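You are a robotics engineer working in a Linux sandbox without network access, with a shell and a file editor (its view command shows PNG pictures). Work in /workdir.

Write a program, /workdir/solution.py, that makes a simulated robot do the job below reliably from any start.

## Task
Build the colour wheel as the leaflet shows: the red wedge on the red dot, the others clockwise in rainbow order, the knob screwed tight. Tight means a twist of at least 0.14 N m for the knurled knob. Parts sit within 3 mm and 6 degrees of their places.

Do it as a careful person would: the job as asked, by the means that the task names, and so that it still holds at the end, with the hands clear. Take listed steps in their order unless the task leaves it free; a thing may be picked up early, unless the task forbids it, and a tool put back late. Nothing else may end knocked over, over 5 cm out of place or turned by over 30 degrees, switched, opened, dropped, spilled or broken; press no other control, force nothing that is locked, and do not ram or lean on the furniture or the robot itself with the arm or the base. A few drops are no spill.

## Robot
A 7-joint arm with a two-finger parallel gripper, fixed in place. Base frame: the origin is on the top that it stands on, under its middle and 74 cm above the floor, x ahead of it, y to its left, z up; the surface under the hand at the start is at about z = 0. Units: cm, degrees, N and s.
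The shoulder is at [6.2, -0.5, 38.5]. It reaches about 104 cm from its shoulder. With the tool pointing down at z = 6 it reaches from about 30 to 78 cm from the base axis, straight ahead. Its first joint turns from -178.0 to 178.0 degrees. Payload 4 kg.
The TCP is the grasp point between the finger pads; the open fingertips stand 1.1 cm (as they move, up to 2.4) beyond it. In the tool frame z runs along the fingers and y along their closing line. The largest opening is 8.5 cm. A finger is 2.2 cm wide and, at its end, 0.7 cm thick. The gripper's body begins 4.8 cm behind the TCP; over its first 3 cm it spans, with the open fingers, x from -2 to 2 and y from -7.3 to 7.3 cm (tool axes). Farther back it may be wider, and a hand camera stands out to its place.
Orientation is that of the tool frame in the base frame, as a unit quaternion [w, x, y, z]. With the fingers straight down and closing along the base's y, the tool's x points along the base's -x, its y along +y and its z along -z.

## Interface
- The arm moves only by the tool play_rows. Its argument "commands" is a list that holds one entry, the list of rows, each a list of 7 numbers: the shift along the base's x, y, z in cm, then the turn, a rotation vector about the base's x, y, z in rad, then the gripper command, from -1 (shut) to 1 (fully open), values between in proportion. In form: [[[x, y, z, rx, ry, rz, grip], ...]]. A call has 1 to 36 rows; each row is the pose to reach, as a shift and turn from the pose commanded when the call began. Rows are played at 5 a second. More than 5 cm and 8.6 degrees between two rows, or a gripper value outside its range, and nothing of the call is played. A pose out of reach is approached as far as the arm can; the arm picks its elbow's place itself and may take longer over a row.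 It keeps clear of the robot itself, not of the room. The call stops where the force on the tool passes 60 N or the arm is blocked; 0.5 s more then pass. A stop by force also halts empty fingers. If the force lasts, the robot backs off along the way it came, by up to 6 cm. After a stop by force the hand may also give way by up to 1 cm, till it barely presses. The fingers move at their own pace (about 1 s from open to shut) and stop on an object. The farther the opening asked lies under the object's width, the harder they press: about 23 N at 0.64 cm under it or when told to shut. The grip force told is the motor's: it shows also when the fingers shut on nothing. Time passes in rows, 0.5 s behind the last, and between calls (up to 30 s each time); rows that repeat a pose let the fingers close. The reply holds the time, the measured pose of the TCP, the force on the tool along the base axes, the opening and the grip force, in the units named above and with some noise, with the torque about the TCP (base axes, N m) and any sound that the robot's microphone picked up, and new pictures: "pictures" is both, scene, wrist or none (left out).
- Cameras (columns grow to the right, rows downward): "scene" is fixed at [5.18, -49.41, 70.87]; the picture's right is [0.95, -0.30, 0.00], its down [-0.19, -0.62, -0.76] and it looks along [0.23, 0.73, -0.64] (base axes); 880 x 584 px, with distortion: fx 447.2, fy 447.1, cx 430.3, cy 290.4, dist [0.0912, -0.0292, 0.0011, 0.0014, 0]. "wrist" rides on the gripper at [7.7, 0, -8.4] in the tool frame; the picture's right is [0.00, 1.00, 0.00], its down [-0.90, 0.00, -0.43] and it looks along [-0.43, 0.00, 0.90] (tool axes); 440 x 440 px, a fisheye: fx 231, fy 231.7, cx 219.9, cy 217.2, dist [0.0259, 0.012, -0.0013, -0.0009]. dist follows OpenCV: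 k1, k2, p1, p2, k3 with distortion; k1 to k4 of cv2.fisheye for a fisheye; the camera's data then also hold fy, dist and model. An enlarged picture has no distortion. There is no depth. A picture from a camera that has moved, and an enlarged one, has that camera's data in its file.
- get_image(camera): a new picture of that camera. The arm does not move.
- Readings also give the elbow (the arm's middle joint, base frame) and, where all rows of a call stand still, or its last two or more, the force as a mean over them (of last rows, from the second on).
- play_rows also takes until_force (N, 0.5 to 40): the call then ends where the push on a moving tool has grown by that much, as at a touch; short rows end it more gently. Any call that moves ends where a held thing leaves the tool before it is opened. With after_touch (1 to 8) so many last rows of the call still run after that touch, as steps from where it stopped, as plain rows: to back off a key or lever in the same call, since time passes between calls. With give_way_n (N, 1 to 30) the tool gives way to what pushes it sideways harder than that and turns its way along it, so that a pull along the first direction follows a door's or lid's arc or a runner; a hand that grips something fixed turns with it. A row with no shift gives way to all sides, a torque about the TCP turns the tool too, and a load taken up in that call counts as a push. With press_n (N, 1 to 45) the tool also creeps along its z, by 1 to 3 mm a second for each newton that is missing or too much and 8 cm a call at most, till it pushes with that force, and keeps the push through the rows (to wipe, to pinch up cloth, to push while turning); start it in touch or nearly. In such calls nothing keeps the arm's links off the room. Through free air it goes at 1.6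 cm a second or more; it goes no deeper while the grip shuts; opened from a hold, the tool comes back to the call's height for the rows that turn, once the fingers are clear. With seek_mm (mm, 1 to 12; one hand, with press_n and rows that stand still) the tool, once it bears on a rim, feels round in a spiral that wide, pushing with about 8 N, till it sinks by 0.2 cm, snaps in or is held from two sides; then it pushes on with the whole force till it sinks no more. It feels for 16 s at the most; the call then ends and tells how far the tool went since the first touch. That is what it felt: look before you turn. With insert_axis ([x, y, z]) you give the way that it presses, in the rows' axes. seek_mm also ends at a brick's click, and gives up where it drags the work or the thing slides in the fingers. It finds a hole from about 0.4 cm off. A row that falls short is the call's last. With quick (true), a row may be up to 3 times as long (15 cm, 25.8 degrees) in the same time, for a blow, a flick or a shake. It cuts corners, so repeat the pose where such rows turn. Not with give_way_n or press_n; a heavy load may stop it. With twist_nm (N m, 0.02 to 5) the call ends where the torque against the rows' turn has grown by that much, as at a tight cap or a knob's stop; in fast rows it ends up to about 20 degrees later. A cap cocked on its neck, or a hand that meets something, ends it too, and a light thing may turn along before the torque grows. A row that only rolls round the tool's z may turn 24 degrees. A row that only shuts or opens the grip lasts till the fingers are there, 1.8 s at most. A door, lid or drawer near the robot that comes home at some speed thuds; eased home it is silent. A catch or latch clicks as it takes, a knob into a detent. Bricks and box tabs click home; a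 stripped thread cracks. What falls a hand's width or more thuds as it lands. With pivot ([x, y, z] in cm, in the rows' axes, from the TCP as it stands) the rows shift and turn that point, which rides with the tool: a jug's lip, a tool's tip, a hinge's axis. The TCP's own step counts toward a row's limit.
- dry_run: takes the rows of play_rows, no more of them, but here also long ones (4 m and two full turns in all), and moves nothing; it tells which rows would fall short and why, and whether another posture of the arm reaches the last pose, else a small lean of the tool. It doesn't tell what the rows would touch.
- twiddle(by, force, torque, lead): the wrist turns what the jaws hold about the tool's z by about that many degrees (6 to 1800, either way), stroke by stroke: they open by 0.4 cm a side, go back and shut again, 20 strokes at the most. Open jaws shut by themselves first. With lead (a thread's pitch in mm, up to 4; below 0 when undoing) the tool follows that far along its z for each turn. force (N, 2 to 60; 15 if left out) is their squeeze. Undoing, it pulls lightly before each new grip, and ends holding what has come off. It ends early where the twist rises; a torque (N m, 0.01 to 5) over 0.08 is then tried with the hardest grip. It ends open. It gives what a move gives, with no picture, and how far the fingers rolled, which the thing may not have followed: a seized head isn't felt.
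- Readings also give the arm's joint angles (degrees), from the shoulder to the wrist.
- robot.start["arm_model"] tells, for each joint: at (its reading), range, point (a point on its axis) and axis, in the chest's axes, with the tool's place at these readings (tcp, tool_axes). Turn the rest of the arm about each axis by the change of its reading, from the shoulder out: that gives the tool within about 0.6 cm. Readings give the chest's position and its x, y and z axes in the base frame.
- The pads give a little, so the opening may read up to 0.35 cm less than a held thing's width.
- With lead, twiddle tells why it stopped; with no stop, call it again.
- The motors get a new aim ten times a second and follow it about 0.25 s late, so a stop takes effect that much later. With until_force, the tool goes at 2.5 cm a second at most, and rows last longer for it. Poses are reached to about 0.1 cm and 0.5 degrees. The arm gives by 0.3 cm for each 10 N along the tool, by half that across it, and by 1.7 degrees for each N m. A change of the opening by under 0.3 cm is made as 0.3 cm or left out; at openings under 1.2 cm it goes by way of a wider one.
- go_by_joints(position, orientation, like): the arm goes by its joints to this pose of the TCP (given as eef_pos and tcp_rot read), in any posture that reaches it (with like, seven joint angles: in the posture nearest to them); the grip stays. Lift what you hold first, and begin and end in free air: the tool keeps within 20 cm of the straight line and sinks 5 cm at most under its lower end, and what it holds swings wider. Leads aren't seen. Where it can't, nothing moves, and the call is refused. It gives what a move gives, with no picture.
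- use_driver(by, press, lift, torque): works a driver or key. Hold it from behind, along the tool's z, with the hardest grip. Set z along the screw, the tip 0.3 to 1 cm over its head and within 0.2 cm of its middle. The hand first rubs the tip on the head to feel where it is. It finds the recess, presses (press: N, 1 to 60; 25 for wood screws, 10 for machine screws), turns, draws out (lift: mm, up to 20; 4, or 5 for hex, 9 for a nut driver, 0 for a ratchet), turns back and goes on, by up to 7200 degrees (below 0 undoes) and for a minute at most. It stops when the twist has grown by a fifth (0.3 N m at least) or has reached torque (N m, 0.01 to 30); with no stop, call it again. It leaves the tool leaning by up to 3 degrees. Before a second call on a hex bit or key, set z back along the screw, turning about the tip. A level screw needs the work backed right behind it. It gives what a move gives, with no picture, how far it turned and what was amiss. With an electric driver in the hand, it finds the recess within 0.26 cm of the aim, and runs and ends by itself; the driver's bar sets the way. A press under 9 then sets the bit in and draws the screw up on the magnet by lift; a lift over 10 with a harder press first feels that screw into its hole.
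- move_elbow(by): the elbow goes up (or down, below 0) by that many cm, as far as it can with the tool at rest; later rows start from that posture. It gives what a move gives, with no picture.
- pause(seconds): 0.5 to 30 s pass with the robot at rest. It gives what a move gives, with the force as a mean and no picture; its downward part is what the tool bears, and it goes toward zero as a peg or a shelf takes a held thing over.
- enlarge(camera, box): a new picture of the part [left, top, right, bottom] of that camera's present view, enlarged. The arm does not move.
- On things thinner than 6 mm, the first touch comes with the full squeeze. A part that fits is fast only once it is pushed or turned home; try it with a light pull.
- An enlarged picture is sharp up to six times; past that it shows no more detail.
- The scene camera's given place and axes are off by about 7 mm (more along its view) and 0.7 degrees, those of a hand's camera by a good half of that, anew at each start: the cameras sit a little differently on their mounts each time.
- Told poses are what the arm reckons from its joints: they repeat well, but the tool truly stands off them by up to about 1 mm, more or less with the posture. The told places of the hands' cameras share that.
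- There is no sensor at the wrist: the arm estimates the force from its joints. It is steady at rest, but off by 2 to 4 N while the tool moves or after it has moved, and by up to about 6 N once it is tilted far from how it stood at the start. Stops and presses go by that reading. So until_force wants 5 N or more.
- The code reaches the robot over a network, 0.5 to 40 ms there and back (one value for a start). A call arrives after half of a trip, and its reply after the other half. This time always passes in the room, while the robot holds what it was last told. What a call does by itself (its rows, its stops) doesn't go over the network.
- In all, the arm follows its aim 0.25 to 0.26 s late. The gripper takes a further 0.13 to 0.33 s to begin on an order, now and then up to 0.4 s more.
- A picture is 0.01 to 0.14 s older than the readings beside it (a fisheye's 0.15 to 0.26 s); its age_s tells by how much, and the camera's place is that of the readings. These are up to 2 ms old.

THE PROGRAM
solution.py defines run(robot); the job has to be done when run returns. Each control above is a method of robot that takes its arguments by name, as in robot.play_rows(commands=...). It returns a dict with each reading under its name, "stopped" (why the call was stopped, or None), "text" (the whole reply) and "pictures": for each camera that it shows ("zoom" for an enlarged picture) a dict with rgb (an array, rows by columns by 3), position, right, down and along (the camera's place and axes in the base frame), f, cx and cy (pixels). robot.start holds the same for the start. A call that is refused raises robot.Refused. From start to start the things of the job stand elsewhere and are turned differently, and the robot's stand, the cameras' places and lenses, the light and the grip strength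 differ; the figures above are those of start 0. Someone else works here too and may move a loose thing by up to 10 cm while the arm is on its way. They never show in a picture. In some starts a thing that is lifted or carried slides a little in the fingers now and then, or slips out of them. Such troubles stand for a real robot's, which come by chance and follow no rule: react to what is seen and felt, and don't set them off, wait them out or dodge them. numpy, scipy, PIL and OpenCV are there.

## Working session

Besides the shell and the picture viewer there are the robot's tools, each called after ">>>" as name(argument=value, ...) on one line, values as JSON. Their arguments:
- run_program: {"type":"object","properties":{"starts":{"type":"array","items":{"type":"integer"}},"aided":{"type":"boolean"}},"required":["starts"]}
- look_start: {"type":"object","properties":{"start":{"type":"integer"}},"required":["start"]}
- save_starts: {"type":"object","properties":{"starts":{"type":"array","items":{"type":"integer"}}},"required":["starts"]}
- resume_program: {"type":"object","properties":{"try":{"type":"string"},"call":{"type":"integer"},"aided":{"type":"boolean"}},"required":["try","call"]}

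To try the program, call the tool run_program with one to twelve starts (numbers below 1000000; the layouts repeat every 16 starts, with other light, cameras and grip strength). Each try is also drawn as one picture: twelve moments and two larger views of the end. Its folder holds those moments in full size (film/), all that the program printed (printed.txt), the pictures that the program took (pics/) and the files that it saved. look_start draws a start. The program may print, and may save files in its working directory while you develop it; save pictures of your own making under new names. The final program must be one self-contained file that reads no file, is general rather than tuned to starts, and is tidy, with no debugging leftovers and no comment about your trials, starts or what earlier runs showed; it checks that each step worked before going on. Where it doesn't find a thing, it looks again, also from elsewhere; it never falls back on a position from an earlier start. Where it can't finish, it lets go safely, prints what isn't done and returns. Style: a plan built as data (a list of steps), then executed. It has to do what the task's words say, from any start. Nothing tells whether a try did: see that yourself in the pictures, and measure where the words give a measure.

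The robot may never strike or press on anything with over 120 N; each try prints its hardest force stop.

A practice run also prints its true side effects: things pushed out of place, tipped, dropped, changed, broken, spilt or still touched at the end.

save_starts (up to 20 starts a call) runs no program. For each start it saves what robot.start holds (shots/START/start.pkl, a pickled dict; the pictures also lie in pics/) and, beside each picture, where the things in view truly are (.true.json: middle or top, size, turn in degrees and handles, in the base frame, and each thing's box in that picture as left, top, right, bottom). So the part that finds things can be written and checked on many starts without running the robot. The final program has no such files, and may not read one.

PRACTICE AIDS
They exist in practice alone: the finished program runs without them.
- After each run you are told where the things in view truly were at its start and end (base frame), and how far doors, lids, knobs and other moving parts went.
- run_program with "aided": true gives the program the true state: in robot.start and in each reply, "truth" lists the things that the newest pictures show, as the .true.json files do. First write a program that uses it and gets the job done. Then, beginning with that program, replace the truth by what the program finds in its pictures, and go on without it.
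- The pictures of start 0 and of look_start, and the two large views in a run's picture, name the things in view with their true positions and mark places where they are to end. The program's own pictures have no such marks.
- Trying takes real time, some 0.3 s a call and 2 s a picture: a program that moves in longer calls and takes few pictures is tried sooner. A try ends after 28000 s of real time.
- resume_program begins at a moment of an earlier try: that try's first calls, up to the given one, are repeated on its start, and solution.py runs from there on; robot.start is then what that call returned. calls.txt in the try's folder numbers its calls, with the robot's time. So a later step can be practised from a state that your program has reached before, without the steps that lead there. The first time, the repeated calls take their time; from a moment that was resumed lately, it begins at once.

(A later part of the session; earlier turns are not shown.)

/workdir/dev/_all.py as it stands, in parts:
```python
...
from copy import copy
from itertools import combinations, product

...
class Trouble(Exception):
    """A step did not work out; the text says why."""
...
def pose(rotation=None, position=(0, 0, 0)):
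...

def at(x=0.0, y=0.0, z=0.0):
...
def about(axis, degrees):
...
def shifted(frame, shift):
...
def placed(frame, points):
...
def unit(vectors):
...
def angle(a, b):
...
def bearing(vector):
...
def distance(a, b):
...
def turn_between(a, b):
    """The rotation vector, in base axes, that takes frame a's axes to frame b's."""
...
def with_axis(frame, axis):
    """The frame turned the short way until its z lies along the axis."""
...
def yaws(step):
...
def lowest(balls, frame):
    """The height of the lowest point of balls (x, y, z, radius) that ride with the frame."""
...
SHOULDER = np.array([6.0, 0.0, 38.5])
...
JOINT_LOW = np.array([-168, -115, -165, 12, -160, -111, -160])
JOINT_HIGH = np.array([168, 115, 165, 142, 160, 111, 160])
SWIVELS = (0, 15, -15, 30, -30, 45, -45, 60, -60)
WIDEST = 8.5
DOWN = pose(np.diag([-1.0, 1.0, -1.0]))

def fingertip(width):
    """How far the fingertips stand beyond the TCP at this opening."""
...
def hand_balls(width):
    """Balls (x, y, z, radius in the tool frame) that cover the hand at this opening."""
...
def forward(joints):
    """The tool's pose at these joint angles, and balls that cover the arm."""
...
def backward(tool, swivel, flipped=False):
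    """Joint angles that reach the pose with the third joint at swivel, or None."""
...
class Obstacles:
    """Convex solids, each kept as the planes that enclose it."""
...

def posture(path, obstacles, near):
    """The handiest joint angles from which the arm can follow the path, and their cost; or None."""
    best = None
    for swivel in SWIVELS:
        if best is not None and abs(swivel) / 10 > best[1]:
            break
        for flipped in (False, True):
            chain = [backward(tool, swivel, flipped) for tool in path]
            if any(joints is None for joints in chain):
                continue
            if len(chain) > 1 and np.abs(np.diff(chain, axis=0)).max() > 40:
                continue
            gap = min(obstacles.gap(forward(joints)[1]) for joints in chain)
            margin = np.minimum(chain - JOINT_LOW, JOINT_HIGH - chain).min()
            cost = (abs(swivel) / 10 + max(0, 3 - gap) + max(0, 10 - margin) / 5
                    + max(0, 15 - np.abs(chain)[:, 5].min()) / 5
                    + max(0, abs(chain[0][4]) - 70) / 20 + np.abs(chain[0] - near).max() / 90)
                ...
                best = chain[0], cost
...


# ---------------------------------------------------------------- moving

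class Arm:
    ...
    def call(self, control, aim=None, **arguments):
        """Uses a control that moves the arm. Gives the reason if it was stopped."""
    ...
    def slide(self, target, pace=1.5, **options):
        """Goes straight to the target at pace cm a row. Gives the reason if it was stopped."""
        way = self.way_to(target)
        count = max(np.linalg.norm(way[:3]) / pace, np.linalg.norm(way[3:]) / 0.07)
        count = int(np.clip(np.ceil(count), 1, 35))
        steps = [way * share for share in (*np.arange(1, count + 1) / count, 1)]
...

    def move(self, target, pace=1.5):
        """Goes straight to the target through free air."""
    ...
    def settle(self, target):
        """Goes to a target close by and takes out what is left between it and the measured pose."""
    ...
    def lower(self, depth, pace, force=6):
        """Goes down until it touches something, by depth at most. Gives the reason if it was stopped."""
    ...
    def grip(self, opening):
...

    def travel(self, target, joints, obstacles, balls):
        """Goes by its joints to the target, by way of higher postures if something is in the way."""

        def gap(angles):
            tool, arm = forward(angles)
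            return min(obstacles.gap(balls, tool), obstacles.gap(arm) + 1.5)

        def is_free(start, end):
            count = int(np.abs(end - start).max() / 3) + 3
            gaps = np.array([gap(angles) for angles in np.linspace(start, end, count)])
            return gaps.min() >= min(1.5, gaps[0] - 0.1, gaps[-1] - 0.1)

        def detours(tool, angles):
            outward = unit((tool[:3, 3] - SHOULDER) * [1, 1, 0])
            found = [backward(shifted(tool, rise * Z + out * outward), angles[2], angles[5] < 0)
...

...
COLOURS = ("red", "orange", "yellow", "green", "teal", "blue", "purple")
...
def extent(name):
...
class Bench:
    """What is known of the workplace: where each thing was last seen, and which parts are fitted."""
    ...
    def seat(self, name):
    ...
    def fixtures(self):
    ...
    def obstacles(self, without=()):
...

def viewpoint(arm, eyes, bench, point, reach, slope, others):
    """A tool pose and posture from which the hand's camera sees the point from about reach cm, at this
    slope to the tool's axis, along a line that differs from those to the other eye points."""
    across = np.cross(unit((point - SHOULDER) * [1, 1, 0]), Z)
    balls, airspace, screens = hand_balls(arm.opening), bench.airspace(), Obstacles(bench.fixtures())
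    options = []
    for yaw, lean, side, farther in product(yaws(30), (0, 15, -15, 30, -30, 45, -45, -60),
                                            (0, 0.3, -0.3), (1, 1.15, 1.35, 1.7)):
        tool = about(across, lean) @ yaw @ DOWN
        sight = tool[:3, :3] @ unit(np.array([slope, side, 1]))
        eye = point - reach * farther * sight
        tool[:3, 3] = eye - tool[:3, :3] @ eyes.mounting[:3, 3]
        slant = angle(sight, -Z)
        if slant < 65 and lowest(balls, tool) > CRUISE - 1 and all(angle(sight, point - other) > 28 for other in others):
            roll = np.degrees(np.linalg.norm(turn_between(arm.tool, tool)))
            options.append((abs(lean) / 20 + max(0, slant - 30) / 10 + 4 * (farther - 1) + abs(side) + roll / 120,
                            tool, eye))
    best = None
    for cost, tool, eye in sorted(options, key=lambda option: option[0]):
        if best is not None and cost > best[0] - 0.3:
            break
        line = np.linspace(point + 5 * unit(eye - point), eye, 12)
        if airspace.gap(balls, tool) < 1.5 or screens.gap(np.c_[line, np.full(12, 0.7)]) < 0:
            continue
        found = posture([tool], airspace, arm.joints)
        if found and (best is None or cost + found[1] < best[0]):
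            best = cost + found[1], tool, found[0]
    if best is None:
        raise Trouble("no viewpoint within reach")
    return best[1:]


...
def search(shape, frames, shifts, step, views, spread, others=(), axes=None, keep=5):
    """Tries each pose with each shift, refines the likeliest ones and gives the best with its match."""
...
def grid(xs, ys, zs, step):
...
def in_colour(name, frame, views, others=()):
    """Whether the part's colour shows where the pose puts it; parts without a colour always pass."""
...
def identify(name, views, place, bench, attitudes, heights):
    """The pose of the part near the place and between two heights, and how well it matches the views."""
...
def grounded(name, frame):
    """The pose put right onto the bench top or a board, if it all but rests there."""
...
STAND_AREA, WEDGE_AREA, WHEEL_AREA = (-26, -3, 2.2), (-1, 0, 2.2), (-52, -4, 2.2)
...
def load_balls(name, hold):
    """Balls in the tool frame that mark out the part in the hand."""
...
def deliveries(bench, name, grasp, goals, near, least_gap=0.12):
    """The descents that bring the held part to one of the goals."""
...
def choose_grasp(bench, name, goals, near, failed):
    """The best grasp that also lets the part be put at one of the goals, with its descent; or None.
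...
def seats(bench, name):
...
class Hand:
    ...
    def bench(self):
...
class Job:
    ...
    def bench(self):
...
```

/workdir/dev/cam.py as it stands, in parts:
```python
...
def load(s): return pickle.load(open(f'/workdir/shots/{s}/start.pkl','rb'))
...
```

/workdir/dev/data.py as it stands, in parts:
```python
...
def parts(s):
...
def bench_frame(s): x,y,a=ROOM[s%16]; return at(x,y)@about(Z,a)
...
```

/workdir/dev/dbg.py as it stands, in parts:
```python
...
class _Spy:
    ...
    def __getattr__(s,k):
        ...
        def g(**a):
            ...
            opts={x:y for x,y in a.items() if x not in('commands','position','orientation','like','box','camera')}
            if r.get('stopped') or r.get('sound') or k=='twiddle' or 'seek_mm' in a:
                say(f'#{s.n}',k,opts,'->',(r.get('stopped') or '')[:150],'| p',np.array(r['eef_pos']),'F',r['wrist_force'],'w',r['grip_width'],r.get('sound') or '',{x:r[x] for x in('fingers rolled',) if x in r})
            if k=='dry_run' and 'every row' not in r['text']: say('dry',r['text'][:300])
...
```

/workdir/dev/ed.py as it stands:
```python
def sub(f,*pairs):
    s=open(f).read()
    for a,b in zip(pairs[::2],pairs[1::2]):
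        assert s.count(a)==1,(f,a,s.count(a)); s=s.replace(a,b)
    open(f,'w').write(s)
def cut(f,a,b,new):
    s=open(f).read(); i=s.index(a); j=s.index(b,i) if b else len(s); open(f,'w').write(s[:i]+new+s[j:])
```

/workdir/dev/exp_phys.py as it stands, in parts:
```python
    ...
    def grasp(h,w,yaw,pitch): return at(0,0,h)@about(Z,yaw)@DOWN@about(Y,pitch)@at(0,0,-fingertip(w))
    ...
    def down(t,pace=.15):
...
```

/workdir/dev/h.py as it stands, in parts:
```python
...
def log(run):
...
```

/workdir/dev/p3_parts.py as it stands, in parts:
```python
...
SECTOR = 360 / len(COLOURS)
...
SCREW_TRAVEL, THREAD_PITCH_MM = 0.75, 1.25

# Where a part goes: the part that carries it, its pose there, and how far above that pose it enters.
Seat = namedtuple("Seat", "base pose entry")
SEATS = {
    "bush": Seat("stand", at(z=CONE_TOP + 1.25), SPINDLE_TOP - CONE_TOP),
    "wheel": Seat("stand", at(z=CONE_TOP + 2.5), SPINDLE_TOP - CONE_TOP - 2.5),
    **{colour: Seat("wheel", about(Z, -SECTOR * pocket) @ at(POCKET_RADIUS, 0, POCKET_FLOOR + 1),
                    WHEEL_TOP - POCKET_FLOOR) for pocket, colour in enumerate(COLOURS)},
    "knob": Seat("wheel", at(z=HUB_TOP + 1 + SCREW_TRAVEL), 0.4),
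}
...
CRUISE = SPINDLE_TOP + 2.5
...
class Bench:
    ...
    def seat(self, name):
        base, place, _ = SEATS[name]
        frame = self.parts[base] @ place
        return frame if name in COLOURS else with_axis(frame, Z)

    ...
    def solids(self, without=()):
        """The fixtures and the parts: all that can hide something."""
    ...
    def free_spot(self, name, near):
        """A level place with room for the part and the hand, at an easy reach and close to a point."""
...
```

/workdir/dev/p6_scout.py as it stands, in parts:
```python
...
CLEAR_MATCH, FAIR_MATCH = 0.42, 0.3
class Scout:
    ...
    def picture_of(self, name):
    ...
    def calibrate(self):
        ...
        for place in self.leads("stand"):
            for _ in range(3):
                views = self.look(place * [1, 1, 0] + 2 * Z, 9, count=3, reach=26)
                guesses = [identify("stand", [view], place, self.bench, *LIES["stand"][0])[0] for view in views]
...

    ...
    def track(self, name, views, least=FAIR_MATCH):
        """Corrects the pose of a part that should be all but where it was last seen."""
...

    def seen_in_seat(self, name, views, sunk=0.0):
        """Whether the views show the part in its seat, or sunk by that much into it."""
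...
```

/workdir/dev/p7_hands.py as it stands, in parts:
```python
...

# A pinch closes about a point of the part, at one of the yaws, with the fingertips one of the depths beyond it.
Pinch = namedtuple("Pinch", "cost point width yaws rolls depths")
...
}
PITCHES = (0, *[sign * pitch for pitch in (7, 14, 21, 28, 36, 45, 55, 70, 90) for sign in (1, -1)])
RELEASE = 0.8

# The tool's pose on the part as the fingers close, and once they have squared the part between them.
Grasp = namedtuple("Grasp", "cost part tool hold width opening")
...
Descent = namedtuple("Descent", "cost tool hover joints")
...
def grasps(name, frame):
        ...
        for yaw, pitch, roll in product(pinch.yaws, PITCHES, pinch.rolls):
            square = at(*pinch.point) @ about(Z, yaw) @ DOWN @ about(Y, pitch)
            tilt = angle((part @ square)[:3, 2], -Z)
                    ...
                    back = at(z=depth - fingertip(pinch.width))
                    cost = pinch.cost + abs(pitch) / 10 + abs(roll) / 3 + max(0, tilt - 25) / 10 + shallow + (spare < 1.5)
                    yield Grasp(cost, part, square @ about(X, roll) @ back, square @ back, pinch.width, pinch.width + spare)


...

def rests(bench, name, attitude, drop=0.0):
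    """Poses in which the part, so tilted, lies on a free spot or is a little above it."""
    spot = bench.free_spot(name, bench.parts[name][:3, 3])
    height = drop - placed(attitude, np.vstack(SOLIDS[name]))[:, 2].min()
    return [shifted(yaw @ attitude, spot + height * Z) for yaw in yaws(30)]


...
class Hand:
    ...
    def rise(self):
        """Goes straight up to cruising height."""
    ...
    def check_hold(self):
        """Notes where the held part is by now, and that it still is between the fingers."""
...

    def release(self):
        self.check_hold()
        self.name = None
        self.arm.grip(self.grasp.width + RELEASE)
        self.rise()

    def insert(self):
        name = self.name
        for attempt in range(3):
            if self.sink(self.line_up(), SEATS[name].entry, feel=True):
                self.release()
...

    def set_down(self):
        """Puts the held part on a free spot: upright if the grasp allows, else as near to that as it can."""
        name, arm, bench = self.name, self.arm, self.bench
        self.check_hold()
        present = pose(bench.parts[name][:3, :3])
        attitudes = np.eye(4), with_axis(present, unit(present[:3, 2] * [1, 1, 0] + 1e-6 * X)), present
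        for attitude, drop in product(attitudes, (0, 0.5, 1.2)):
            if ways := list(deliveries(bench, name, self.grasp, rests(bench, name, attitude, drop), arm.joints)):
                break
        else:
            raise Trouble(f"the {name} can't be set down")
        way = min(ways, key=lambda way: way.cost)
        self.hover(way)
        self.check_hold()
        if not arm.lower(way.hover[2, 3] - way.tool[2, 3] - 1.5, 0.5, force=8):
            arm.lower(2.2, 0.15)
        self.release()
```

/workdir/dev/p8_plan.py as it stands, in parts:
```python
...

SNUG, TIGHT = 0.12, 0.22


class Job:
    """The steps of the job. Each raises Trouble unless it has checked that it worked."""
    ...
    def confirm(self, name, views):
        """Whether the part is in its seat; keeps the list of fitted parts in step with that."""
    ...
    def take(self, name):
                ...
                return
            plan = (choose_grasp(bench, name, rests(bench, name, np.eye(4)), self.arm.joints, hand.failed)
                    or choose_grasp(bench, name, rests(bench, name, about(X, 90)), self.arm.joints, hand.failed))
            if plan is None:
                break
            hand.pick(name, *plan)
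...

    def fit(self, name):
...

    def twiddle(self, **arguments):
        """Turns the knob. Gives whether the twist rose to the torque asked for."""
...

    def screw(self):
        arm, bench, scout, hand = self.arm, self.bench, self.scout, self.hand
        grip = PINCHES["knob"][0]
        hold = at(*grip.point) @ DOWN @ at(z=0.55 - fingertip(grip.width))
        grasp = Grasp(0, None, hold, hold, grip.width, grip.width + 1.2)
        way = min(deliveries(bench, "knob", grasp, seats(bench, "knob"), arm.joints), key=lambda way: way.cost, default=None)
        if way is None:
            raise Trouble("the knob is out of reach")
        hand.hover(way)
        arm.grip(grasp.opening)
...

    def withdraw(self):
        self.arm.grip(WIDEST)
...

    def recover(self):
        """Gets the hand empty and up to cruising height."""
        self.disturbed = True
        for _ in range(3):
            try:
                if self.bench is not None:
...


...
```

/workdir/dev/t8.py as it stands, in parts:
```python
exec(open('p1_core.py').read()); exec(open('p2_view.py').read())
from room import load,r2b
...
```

View /workdir/pics/m.png

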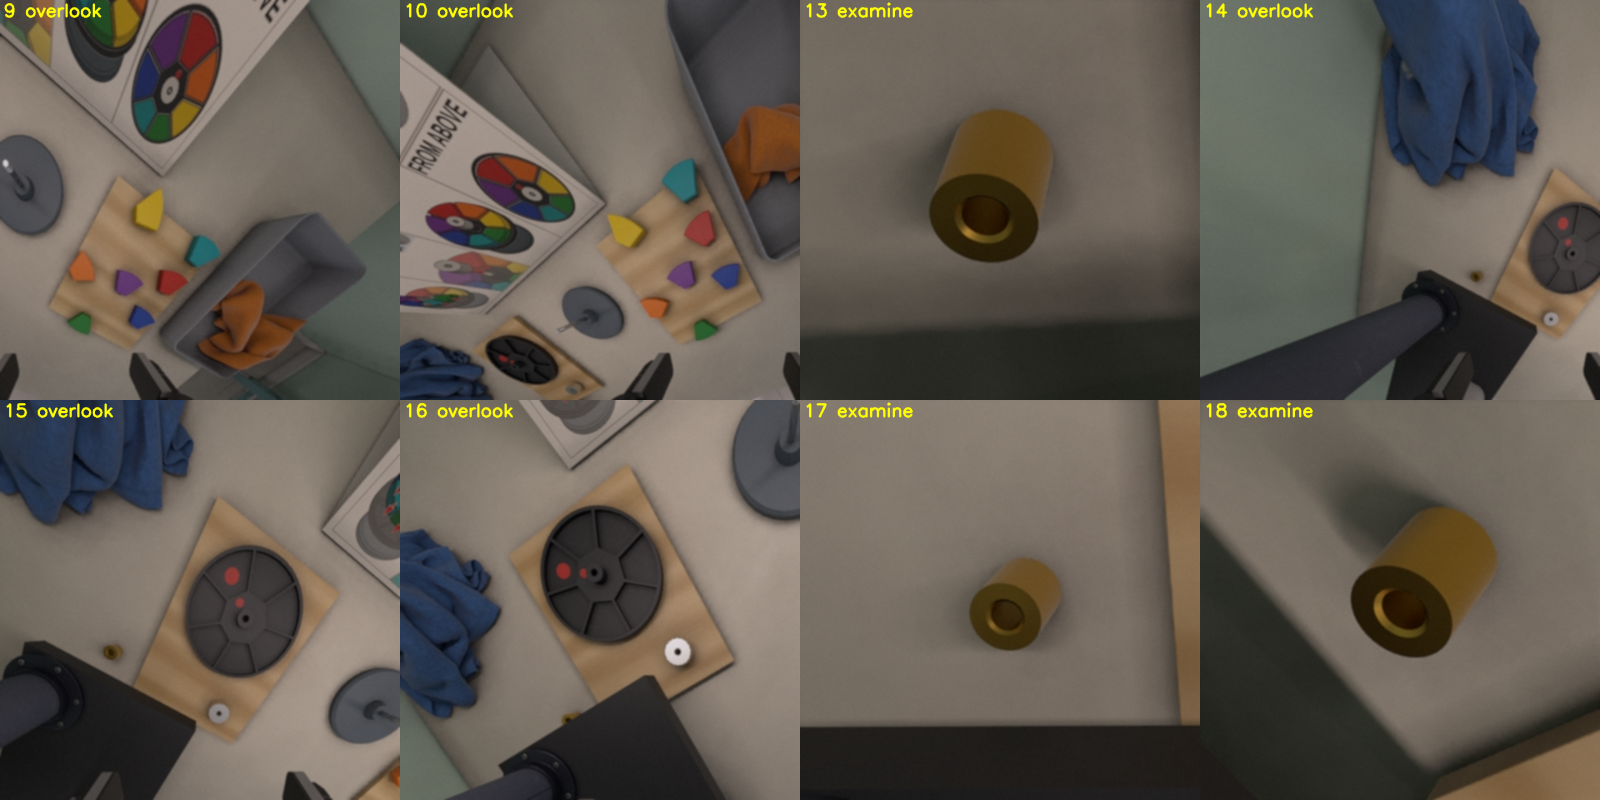

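```bash
cd /workdir/dev; cat > t23.py <<'E'
from data import *
def jac(q):
    T=forward(q)[0]; J=[]
    for i in range(7):
        d=q.copy(); d[i]+=1e-3; U=forward(d)[0]; J.append(np.r_[(U[:3,3]-T[:3,3])/100,turn_between(T,U)]/1e-3)
    return np.array(J).T,T
def roll(q,by):
    q=q.copy()
    for _ in range(int(abs(by))):
        J,T=jac(q); q+=np.linalg.pinv(J)@np.r_[0,0,0,T[:3,2]*np.radians(np.sign(by))]
    return q
q=np.array([-57.6, 39.3, -0.4, 114.2, 0.7, 26.6, 23.8]); print(roll(q,40),roll(q,160))
for r in (30,35,41,48,56,65,70):
    for sw in (0,-30,15):
        q=backward(at(6+r,0,12)@DOWN@about(Z,130),sw)
        if q is not None: print(r,sw,q,roll(q,90)-q)
E
python3 t23.py
```

```text
[-50.47  39.66   9.74 114.2  -13.5   27.26  -2.81] [-30.06  46.21  40.51 114.2  -49.08  38.29 -90.04]
30 0 [  0.    33.39   0.   134.04   0.    12.58  50.  ] [ 13.16   1.13  17.59  -0.   -38.44   3.43 -51.19]
30 -30 [-22.12  36.84 -30.   134.04  54.43  21.63  -5.1 ] [ 15.42  -3.19  21.1   -0.   -32.76  -8.15 -56.75]
30 15 [ 11.24  34.21  15.   134.04 -33.85  15.14  84.17] [ 16.12   4.75  22.59  -0.   -27.33  10.84 -62.12]
35 0 [  0.    35.81   0.   124.91   0.    19.29  50.  ] [ 15.5    1.73  21.27  -0.   -34.29   3.83 -56.26]
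35 -30 [-21.61  39.38 -30.   124.91  44.8   26.76   5.99] [ 15.96  -3.38  22.33  -0.   -31.34  -7.   -59.26]
35 15 [ 10.99  36.67  15.   124.91 -25.25  21.25  74.87] [ 15.96   5.02  22.96  -0.   -27.53   9.69 -63.14]
41 0 [  0.    39.48   0.   113.57   0.    26.95  50.  ] [ 16.01   2.12  23.1   -0.   -30.63   3.82 -61.36]
41 -30 [-20.57  43.16 -30.   113.57  38.39  33.42  14.25] [ 15.83  -3.53  23.26  -0.   -28.96  -6.19 -63.13]
41 15 [ 10.48  40.37  15.   113.57 -20.51  28.58  69.25] [ 15.28   5.21  23.18  -0.   -26.22   8.76 -66.  ]
48 0 [ 0.   44.67  0.   99.46  0.   35.87 50.  ] [ 15.01   2.24  23.63  -0.   -27.47   3.52 -66.49]
48 -30 [-18.84  48.36 -30.    99.46  34.24  41.61  20.88] [ 14.59  -3.55  23.43  -0.   -26.36  -5.5  -67.7 ]
48 15 [  9.62  45.57  15.    99.46 -17.75  37.31  65.29] [ 13.77   5.1   22.92  -0.   -24.46   7.73 -69.76]
56 0 [ 0.   51.86  0.   81.36  0.   46.77 50.  ] [ 12.45   1.99  22.86  -0.   -24.32   2.85 -72.18]
56 -30 [-16.11  55.36 -30.    81.36  31.59  51.75  27.1 ] [ 11.9   -3.3   22.42  -0.   -23.41  -4.69 -73.17]
56 15 [  8.26  52.73  15.    81.36 -16.09  48.01  61.88] [ 11.15   4.42  21.77  -0.   -22.22   6.22 -74.45]
65 0 [ 0.   62.56  0.   55.81  0.   61.63 50.  ] [  7.64   1.16  19.41  -0.   -19.51   1.56 -79.7 ]
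65 -30 [-11.54  65.34 -30.    55.81  29.99  65.38  34.47] [  7.02  -2.4   18.65  -0.   -18.56  -3.22 -80.57]
65 15 [  5.94  63.25  15.    55.81 -15.09  62.57  58.02] [  6.75   2.73  18.31  -0.   -18.15   3.66 -80.94]
70 0 [ 0.   71.38  0.   35.21  0.   73.41 50.  ] [  3.63   0.42  14.14  -0.   -13.97   0.56 -85.2 ]
70 -30 [ -7.44  73.28 -30.    35.21  29.58  75.93  40.15] [  3.14  -1.3   13.2   -0.   -12.98  -1.72 -85.83]
70 15 [  3.84  71.86  15.    35.21 -14.82  74.05  55.09] [  3.22   1.22  13.36  -0.   -13.15   1.61 -85.73]
```

```bash
cd /workdir/dev; cp p[0-9]_*.py old/; cat > e1.py <<'E'
from ed import *
sub('p1_core.py',
'from itertools import combinations, product','from itertools import product',
'''def posture(path, obstacles, near):
    """The handiest joint angles from which the arm can follow the path, and their cost; or None."""
''','''def posture(path, obstacles, near, swings=0):
    """The handiest joint angles from which the arm can follow the path, and their cost; or None.

    swings tells how far the third joint has moved at each pose of the path."""
''',
'chain = [backward(tool, swivel, flipped) for tool in path]',
'chain = [backward(tool, third, flipped) for tool, third in zip(path, np.full(len(path), swivel) + swings)]',
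'''        count = max(np.linalg.norm(way[:3]) / pace, np.linalg.norm(way[3:]) / 0.07)
''','''        count = max(np.linalg.norm(way[:3]), 20 * np.linalg.norm(way[3:])) / pace
''',
'''# ---------------------------------------------------------------- moving
''','''def find_route(start, end, gap):
    """Postures from start to end with free air between them; gap tells a posture's distance from obstacles.

    A tree of free moves grows from either end, towards a drawn-in posture, until the two meet."""
    random = np.random.default_rng(0)

    def is_free(a, b):
        least = min(CLEARANCE, gap(a) - 0.1, gap(b) - 0.1)
        way = np.linspace(a, b, int(np.abs(b - a).max() / 2) + 3)
        return all(gap(angles) >= least for angles in random.permutation(way))

    def shortened(route):
        if len(route) < 2:
            return route
        reach = next((count for count in range(len(route) - 1, 1, -1) if is_free(route[0], route[count])), 1)
        return route[:1] + shortened(route[reach:])

    if is_free(start, end):
        return [start, end]
    trees = [[start]], [[end]]
    for number in range(6000):
        tree, other = trees[number % 2], trees[1 - number % 2]
        stem = tree[random.integers(len(tree))]
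        aim = np.where(np.isnan(DRAWN_IN), start + random.random() * (end - start), DRAWN_IN)
        aim += random.normal(size=7) * min(10 + number / 5, 60)
        via = np.clip(stem[-1] + random.random() ** 2 * (aim - stem[-1]), JOINT_LOW, JOINT_HIGH)
        is_handy = forward(via)[0][2, 2] < -0.2 and abs(via[2]) < 75
        if is_handy and gap(via) >= min(CLEARANCE + 0.3, gap(stem[-1])) and is_free(stem[-1], via):
            tree.append(stem + [via])
            nearest = min(other, key=lambda branch: np.abs(branch[-1] - via)[:6].sum())
            if is_free(via, nearest[-1]):
                route = tree[-1] + nearest[::-1]
                return shortened(route[::-1] if number % 2 else route)
    raise Trouble("no free way for the arm")


# ---------------------------------------------------------------- moving
''',
'WIDEST = 8.5\n','DRAWN_IN = np.array([np.nan, 8, 0, 122, 0, 50, np.nan])\nCLEARANCE = 1.5\nWIDEST = 8.5\n')
cut('p1_core.py','    def travel(self',None,'''    def travel(self, target, joints, obstacles, balls):
        """Goes by its joints to the target, keeping itself and the balls at the tool clear of the obstacles."""

        def gap(angles):
            tool, arm = forward(angles)
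            return min(obstacles.gap(balls, tool), obstacles.gap(arm) + 1)

        route = find_route(self.joints, joints, gap)
        legs = [angles for a, b in zip(route, route[1:])
                for angles in np.linspace(a, b, int(abs(b[0] - a[0]) / 60) + 2)[1:]]
        for angles in legs[:-1]:
            self.jump(forward(angles)[0], angles)
        self.jump(target, joints)
''')
cut('p3_parts.py','def viewpoint(',None,'''def viewpoint(arm, eyes, bench, point, reach, slope, others):
    """A tool pose and posture from which the hand's camera sees the point from about reach cm, at this
    slope to the tool's axis, along a line that differs from those to the other eye points."""
    heading = about(Z, bearing(point - SHOULDER))
    balls, airspace, screens = hand_balls(arm.opening), bench.airspace(), Obstacles(bench.fixtures())
    options = []
    for lean, bank, yaw in product((0, 15, -15, 30, -30, 45, -45, 60), (0, 22, -22), yaws(30)):
        tool = heading @ about(Y, lean) @ about(X, bank) @ yaw @ DOWN
        effort = abs(lean) / 20 + abs(bank) / 12 + np.linalg.norm(turn_between(arm.tool, tool)) / 2
        for side in (0, 0.3, -0.3):
            sight = tool[:3, :3] @ unit(np.array([slope, side, 1]))
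            slant, apart = angle(sight, -Z), min((angle(sight, point - other) for other in others), default=90)
            if slant < 65 and apart > 14:
                cost = effort + abs(side) + max(0, slant - 30) / 10 + max(0, 30 - apart) / 2
                options += [(cost + 4 * (farther - 1), tool, point - reach * farther * sight)
                            for farther in (1, 1.15, 1.35, 1.7)]
    best = None
    for cost, tool, eye in sorted(options, key=lambda option: option[0]):
        if best is not None and cost > best[0] - 0.3:
            break
        tool = shifted(tool, eye - tool[:3, :3] @ eyes.mounting[:3, 3])
        line = np.c_[np.linspace(point + 5 * unit(eye - point), eye, 12), np.full(12, 0.7)]
        if airspace.gap(balls, tool) > CLEARANCE and screens.gap(line) > 0:
            found = posture([tool], airspace, arm.joints)
            if found and (best is None or cost + found[1] < best[0]):
                best = cost + found[1], tool, found[0]
    if best is None:
        raise Trouble("no viewpoint within reach")
    return best[1:]
''')
E
python3 e1.py; cat > t24.py <<'E'
# offline planning over all layouts, with a kinematic stand-in for the arm
from data import *
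import _all as A
class FA(Arm):
    def __init__(s,q): s.joints=np.array(q,float); s.tool=s.aim=forward(s.joints)[0]; s.opening=WIDEST; s.n=0
    def jump(s,t,j): s.joints=j; s.tool=s.aim=t; s.n+=1
from h import log
V=log('017_start1'); eyes=types.SimpleNamespace(mounting=V[18].l['mounting'])
def full(s):
    P=parts(s)
    if s==1 and 'bush' not in P: P['bush']=(at(-2.8,23,1.25),0)
    return P
def trial(s,rng=None):
    b=Bench(bench_frame(s)); P=full(s); b.parts={n:f for n,(f,t) in P.items()}; b.parts['stand']=at(*b.parts['stand'][:2,3])
    b.parts['wheel']=at(0,0,1.2-b.parts['wheel'][2,3])@b.parts['wheel']
    for n,(f,t) in P.items():
        if t: b.parts[n]=grounded(n,pose(f[:3,:3],[*f[:2,3],3.3 if t<50 else 2.2])@about(X,0)); b.parts[n][2,3]={'bush':2.45}.get(n,2.2)
    a=FA(load(s)['joint angles']); out=[]
    def go(t,j,balls,what):
        c=time.time(); n=a.n
        try: a.travel(t,j,b.airspace(),balls)
        except Trouble as e: out.append(f'!!{what}:{e}'); a.jump(t,j)
        if time.time()-c>.6 or a.n-n>3: out.append(f'{what}:{a.n-n}legs,{time.time()-c:.1f}s')
    def look(p,n,reach,slope,what):
        E=[]
        for _ in range(n):
            c=time.time()
            try: t,j=viewpoint(a,eyes,b,p,reach,slope,E)
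            except Trouble as e: out.append(f'!!{what}:{e}'); return
            if time.time()-c>2: out.append(f'vp {what} {time.time()-c:.1f}s')
            go(t,j,hand_balls(WIDEST),'look '+what); E.append((t@eyes.mounting)[:3,3])
    look(b.parts['stand'][:3,3]+2*Z,3,26,-.33,'stand')
    for ar in (WEDGE_AREA,WHEEL_AREA): look(placed(b.frame,ar),2,34,-.14,'area')
    for n in ('bush','wheel',*COLOURS,'knob'):
        look(b.parts[n][:3,3],2,19+extent(n)/2,-.33,n)
        c=time.time(); plan=choose_grasp(b,n,seats(b,n),a.joints,[])
        if time.time()-c>3: out.append(f'grasp {n} {time.time()-c:.0f}s')
        if plan is None: out.append(f'stage {n}')
        else:
            g,w=plan
            if g.cost+w.cost>5: out.append(f'{n} c{g.cost:.1f}+{w.cost:.1f}')
            go(w.hover,w.joints,hand_balls(WIDEST),'to '+n)
            d=min(deliveries(b,n,g,seats(b,n),a.joints),key=lambda w:w.cost)
            go(d.hover,d.joints,np.vstack([hand_balls(g.width),load_balls(n,g.hold)]),'carry '+n)
        b.parts[n]=b.seat(n); b.fitted.append(n)
    print(s,'legs',a.n,*out,sep=' | ',flush=True)
if __name__=='__main__':
    for s in map(int,sys.argv[1:]): trial(s)
E
(timeout 550 python3 t24.py 1 2 3 0 13 > a.txt 2>&1 &  timeout 550 python3 t24.py 4 5 8 11 14 15 > b.txt 2>&1; wait); cat a.txt b.txt
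```

```text
1 | legs | 54 | bush c4.7+10.3
2 | legs | 51 | grasp bush 3s | bush c3.1+7.2 | wheel c0.7+4.9 | yellow c5.7+1.3
3 | legs | 51 | bush c4.7+4.5 | wheel c0.7+5.2
0 | legs | 51 | red c1.7+3.5 | grasp yellow 5s | yellow c3.3+6.2 | grasp teal 6s | teal c3.1+5.6 | blue c1.4+5.1
13 | legs | 49 | grasp yellow 4s | yellow c4.1+1.8
4 | legs | 51 | yellow c1.4+4.7 | blue c1.4+5.1
5 | legs | 52 | red c1.7+4.4 | grasp yellow 6s | yellow c4.1+6.9 | blue c1.4+4.7
8 | legs | 55 | grasp yellow 4s | yellow c1.4+6.3 | teal c3.1+3.4
11 | legs | 48 | yellow c1.7+5.1
14 | legs | 52 | yellow c5.1+1.4
15 | legs | 50 | grasp teal 4s | teal c1.4+5.9 | blue c1.4+4.7
```

```bash
cd /workdir/dev; cat > e2.py <<'E'
from ed import *
sub('p3_parts.py',
'''# Where a part goes: the part that carries it, its pose there, and how far above that pose it enters.
Seat = namedtuple("Seat", "base pose entry")''',
'''# Where a part goes: the part that carries it, its pose there, how far above that pose it enters,
# and how far it is then screwed down.
Seat = namedtuple("Seat", "base pose entry travel", defaults=[0.0])''',
'SCREW_TRAVEL), 0.4),','SCREW_TRAVEL), 0.4, SCREW_TRAVEL),',
'''        base, place, _ = SEATS[name]
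        frame = self.parts[base] @ place
''','''        frame = self.parts[SEATS[name].base] @ SEATS[name].pose
''')
cut('p6_scout.py','    def seen_in_seat',None,'''    def seen_in_seat(self, name, views):
        """Whether the views show the part in its seat, or screwed down from there."""
        bench = self.bench
        seat, travel, others = bench.seat(name), SEATS[name].travel, bench.solids([name])
        if name == "wheel":
            frame, match = identify(name, views, seat[:3, 3], bench, LIES[name][0][0], (seat[2, 3],) * 2)
        else:
            side, tilt = (0.15, 5) if name in COLOURS else (0.05, 1)
            frame, match, _ = search(SHAPES[name], [seat], grid((0, 0), (0, 0), (-0.9 - travel, 0.9), 0.15), 0.3,
                                     views, (side, side, 0.3, tilt, tilt, 3), others)
        seat = shifted(seat, -np.clip(seat[2, 3] - frame[2, 3], 0, travel) * Z)
        seated = (match > FAIR_MATCH and distance(frame, seat) < 0.3 and angle(frame[:3, 2], seat[:3, 2]) < 5
                  and in_colour(name, frame, views, others))
        if seated:
            bench.parts[name] = frame if name == "wheel" else seat
        return seated
''')
cut('p7_hands.py','# A pinch closes','PITCHES =','''# A pinch closes about a frame on the part, at one of the yaws, with the fingertips one of the depths beyond it.
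Pinch = namedtuple("Pinch", "frame width yaws rolls depths")
ALL_ROUND = range(0, 360, 15)
WEDGE_PINCHES = [Pinch(at(), 4.3, (90, -90), (0, 5, -5, 10, -10), (0, -0.25, -0.45)),
                 *[Pinch(at(0.37, -0.56 * side) @ about(Z, side * SECTOR / 2), 5.33, (0, 180), (0, 6, -6), (0.3, 0, -0.3))
                   for side in (1, -1)],
                 Pinch(about(X, 90), 2.0, (0, 180), (0,), (0, -0.6))]
PINCHES = {
    "bush": [Pinch(at(), 2.0, ALL_ROUND, (0,), (0.6, 0.2, -0.2))],
    "wheel": [Pinch(at(z=1.9), 2.1, ALL_ROUND, (0,), (0.45, 0.25, 0.05))],
    "knob": [Pinch(at(z=0.25), 3.2, ALL_ROUND, (0,), (0.7, 0.35, 0))],
    **{colour: WEDGE_PINCHES for colour in COLOURS},
}
''')
sub('p7_hands.py',
'square = at(*pinch.point) @ about','square = pinch.frame @ about',
'cost = pinch.cost + abs(pitch)','cost = abs(pitch)',
'RELEASE = 0.8\n','RELEASE = 0.8\nREST_TILTS = 0, 40, 90, 180\n',
'''def rests(bench, name, attitude, drop=0.0):
    """Poses in which the part, so tilted, lies on a free spot or is a little above it."""
    spot = bench.free_spot(name, bench.parts[name][:3, 3])
''','''def rests(bench, name, tilt, drop=0.0):
    """Poses in which the part, righted to this tilt at least, is on a free spot or a little above it."""
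    frame = bench.parts[name]
    upright = with_axis(pose(frame[:3, :3]), Z)
    attitude = about(unit(np.cross(Z, frame[:3, 2])), min(tilt, angle(frame[:3, 2], Z))) @ upright
    spot = bench.free_spot(name, frame[:3, 3])
''',
'''    def release(self):
        self.check_hold()
        self.name = None
        self.arm.grip(self.grasp.width + RELEASE)
        self.rise()
''','''    def release(self, back=0.0):
        """Opens the fingers, draws them back by that much along their length, and rises."""
        self.check_hold()
        self.name = None
        self.arm.grip(self.grasp.width + RELEASE)
        if back:
            self.arm.slide(self.arm.aim @ at(z=-back), 0.4)
        self.rise()
''',
'        for attempt in range(3):\n            if self.sink','        for _ in range(3):\n            if self.sink')
cut('p7_hands.py','    def set_down(self):',None,'''    def set_down(self):
        """Puts the held part on a free spot: upright if the grasp allows, else as near to that as it can."""
        name, arm, bench = self.name, self.arm, self.bench
        self.check_hold()
        for tilt, drop in product(REST_TILTS, (0, 0.5, 1.2)):
            if ways := list(deliveries(bench, name, self.grasp, rests(bench, name, tilt, drop), arm.joints)):
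                break
        else:
            raise Trouble(f"the {name} can't be set down")
        way = min(ways, key=lambda way: way.cost)
        self.hover(way)
        self.check_hold()
        if not arm.lower(way.hover[2, 3] - way.tool[2, 3] - 1.5, 0.5, force=8):
            arm.lower(2.2, 0.15)
        self.release(back=2.5)

    def set_down_below(self):
        """Lowers the held part onto whatever is under it."""
        self.arm.lower(lowest(self.balls(), self.arm.tool) + 1, 0.25)
        self.release(back=2.5)

    def clear(self):
        """Gets empty and up to cruising height."""
        for put in (self.set_down, self.set_down, self.set_down_below):
            try:
                self.rise()
                if self.name:
                    put()
                return
            except Trouble as trouble:
                print(f"While clearing the hand: {trouble}")
        self.name = None
        self.arm.grip(WIDEST)

    def reach_for_knob(self):
        """Sets the open fingers round the knob on the spindle, in a posture with room for a stroke."""
        arm, bench, pinch = self.arm, self.bench, PINCHES["knob"][0]
        hold = pinch.frame @ DOWN @ at(z=0.55 - fingertip(pinch.width))
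        obstacles, hand = bench.obstacles(["knob"]), hand_balls(pinch.width + 1.8)
        shares, options = np.linspace(0, 1.2, 5), []
        for yaw in yaws(30):
            tool = bench.parts["knob"] @ yaw @ hold
            hover = shifted(tool, (CRUISE + 0.5 - lowest(hand, tool)) * Z)
            path = [hover] + [tool @ about(Z, STROKE * share) for share in shares]
            found = posture(path, obstacles, arm.joints, np.r_[0, ELBOW_SWING * shares])
            if found and min(obstacles.gap(hand, step) for step in path) > 0.2:
                options.append(Descent(found[1], tool, hover, found[0]))
        if not options:
            raise Trouble("there is no room to turn the knob")
        way = min(options, key=lambda way: way.cost)
        self.hover(way)
        arm.grip(pinch.width + 1.2)
        self.scout.track("wheel", [self.scout.picture_of("wheel")])
        tool = pose(way.tool[:3, :3], (bench.parts["knob"] @ hold)[:3, 3])
        arm.settle(shifted(tool, way.hover[:3, 3] - way.tool[:3, 3]))
        if arm.lower(arm.tool[2, 3] - tool[2, 3], 0.2):
            raise Trouble("the fingers met something at the knob")
        arm.settle(tool)

    def stroke(self, start, **limits):
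        """Turns the knob by one stroke from the start's yaw. Gives whether the twist rose to the torque."""
        arm = self.arm
        arm.move(pose(start[:3, :3], [*start[:2, 3], arm.aim[2, 3]]), 2.8)
        stopped = arm.call("twiddle", by=STROKE, lead=THREAD_PITCH_MM, **limits)
        arm.opening = arm.width
        if stopped and "twist" not in stopped:
            raise Trouble(f"turning the knob was stopped: {stopped}")
        return bool(stopped)

    def screw_knob(self):
        self.reach_for_knob()
        start = self.arm.aim
        strokes = int(1.4 * 10 * SCREW_TRAVEL / THREAD_PITCH_MM * 360 / STROKE)
        try:
            if not any(self.stroke(start, force=15, torque=SNUG) for _ in range(strokes)):
                raise Trouble("the knob does not come home")
            if not any(self.stroke(start, force=40, torque=TIGHT) for _ in range(2)):
                raise Trouble("the knob does not take the twist")
        finally:
            self.arm.grip(PINCHES["knob"][0].width + 2)
        self.rise()
''')
sub('p7_hands.py','REST_TILTS = 0, 40, 90, 180\n','''REST_TILTS = 0, 40, 90, 180
# The arm shares a roll of the hand among its joints, so the elbow swings along with a stroke (degrees).
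STROKE, ELBOW_SWING = 90, 24
SNUG, TIGHT = 0.12, 0.22
''')
sub('p8_plan.py','SNUG, TIGHT = 0.12, 0.22\n\n\n','',
'''            plan = (choose_grasp(bench, name, rests(bench, name, np.eye(4)), self.arm.joints, hand.failed)
                    or choose_grasp(bench, name, rests(bench, name, about(X, 90)), self.arm.joints, hand.failed))
            if plan is None:
''','''            plans = (choose_grasp(bench, name, rests(bench, name, tilt), self.arm.joints, hand.failed)
                     for tilt in REST_TILTS)
            if (plan := next(filter(None, plans), None)) is None:
''')
cut('p8_plan.py','    def twiddle(self','    def withdraw','''    def screw(self):
        if self.disturbed:
            self.fit("knob")
        self.hand.screw_knob()
        seated = self.confirm("knob", [self.scout.picture_of("knob")])
        if not seated or distance(self.bench.parts["knob"], self.bench.seat("knob")) < SCREW_TRAVEL - 0.3:
            raise Trouble("the knob is not down on the hub")

''')
cut('p8_plan.py','    def recover(self','\n\nStep = ','''    def recover(self):
        self.disturbed = True
        if self.bench is not None:
            self.hand.clear()
''')
sub('dbg.py',"'w',r['grip_width'],r.get('sound')","'w',r['grip_width'],'q',np.round(r['joint angles']),r.get('sound')",
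"if r.get('stopped') or r.get('sound') or k=='twiddle' or","if r.get('stopped') or r.get('sound') or (k=='twiddle' and s.n%5<2) or")
E
python3 e2.py; ./mk.sh dbg.py; python3 t24.py 1
```

```text
1 | legs | 54 | bush c4.7+10.3
```

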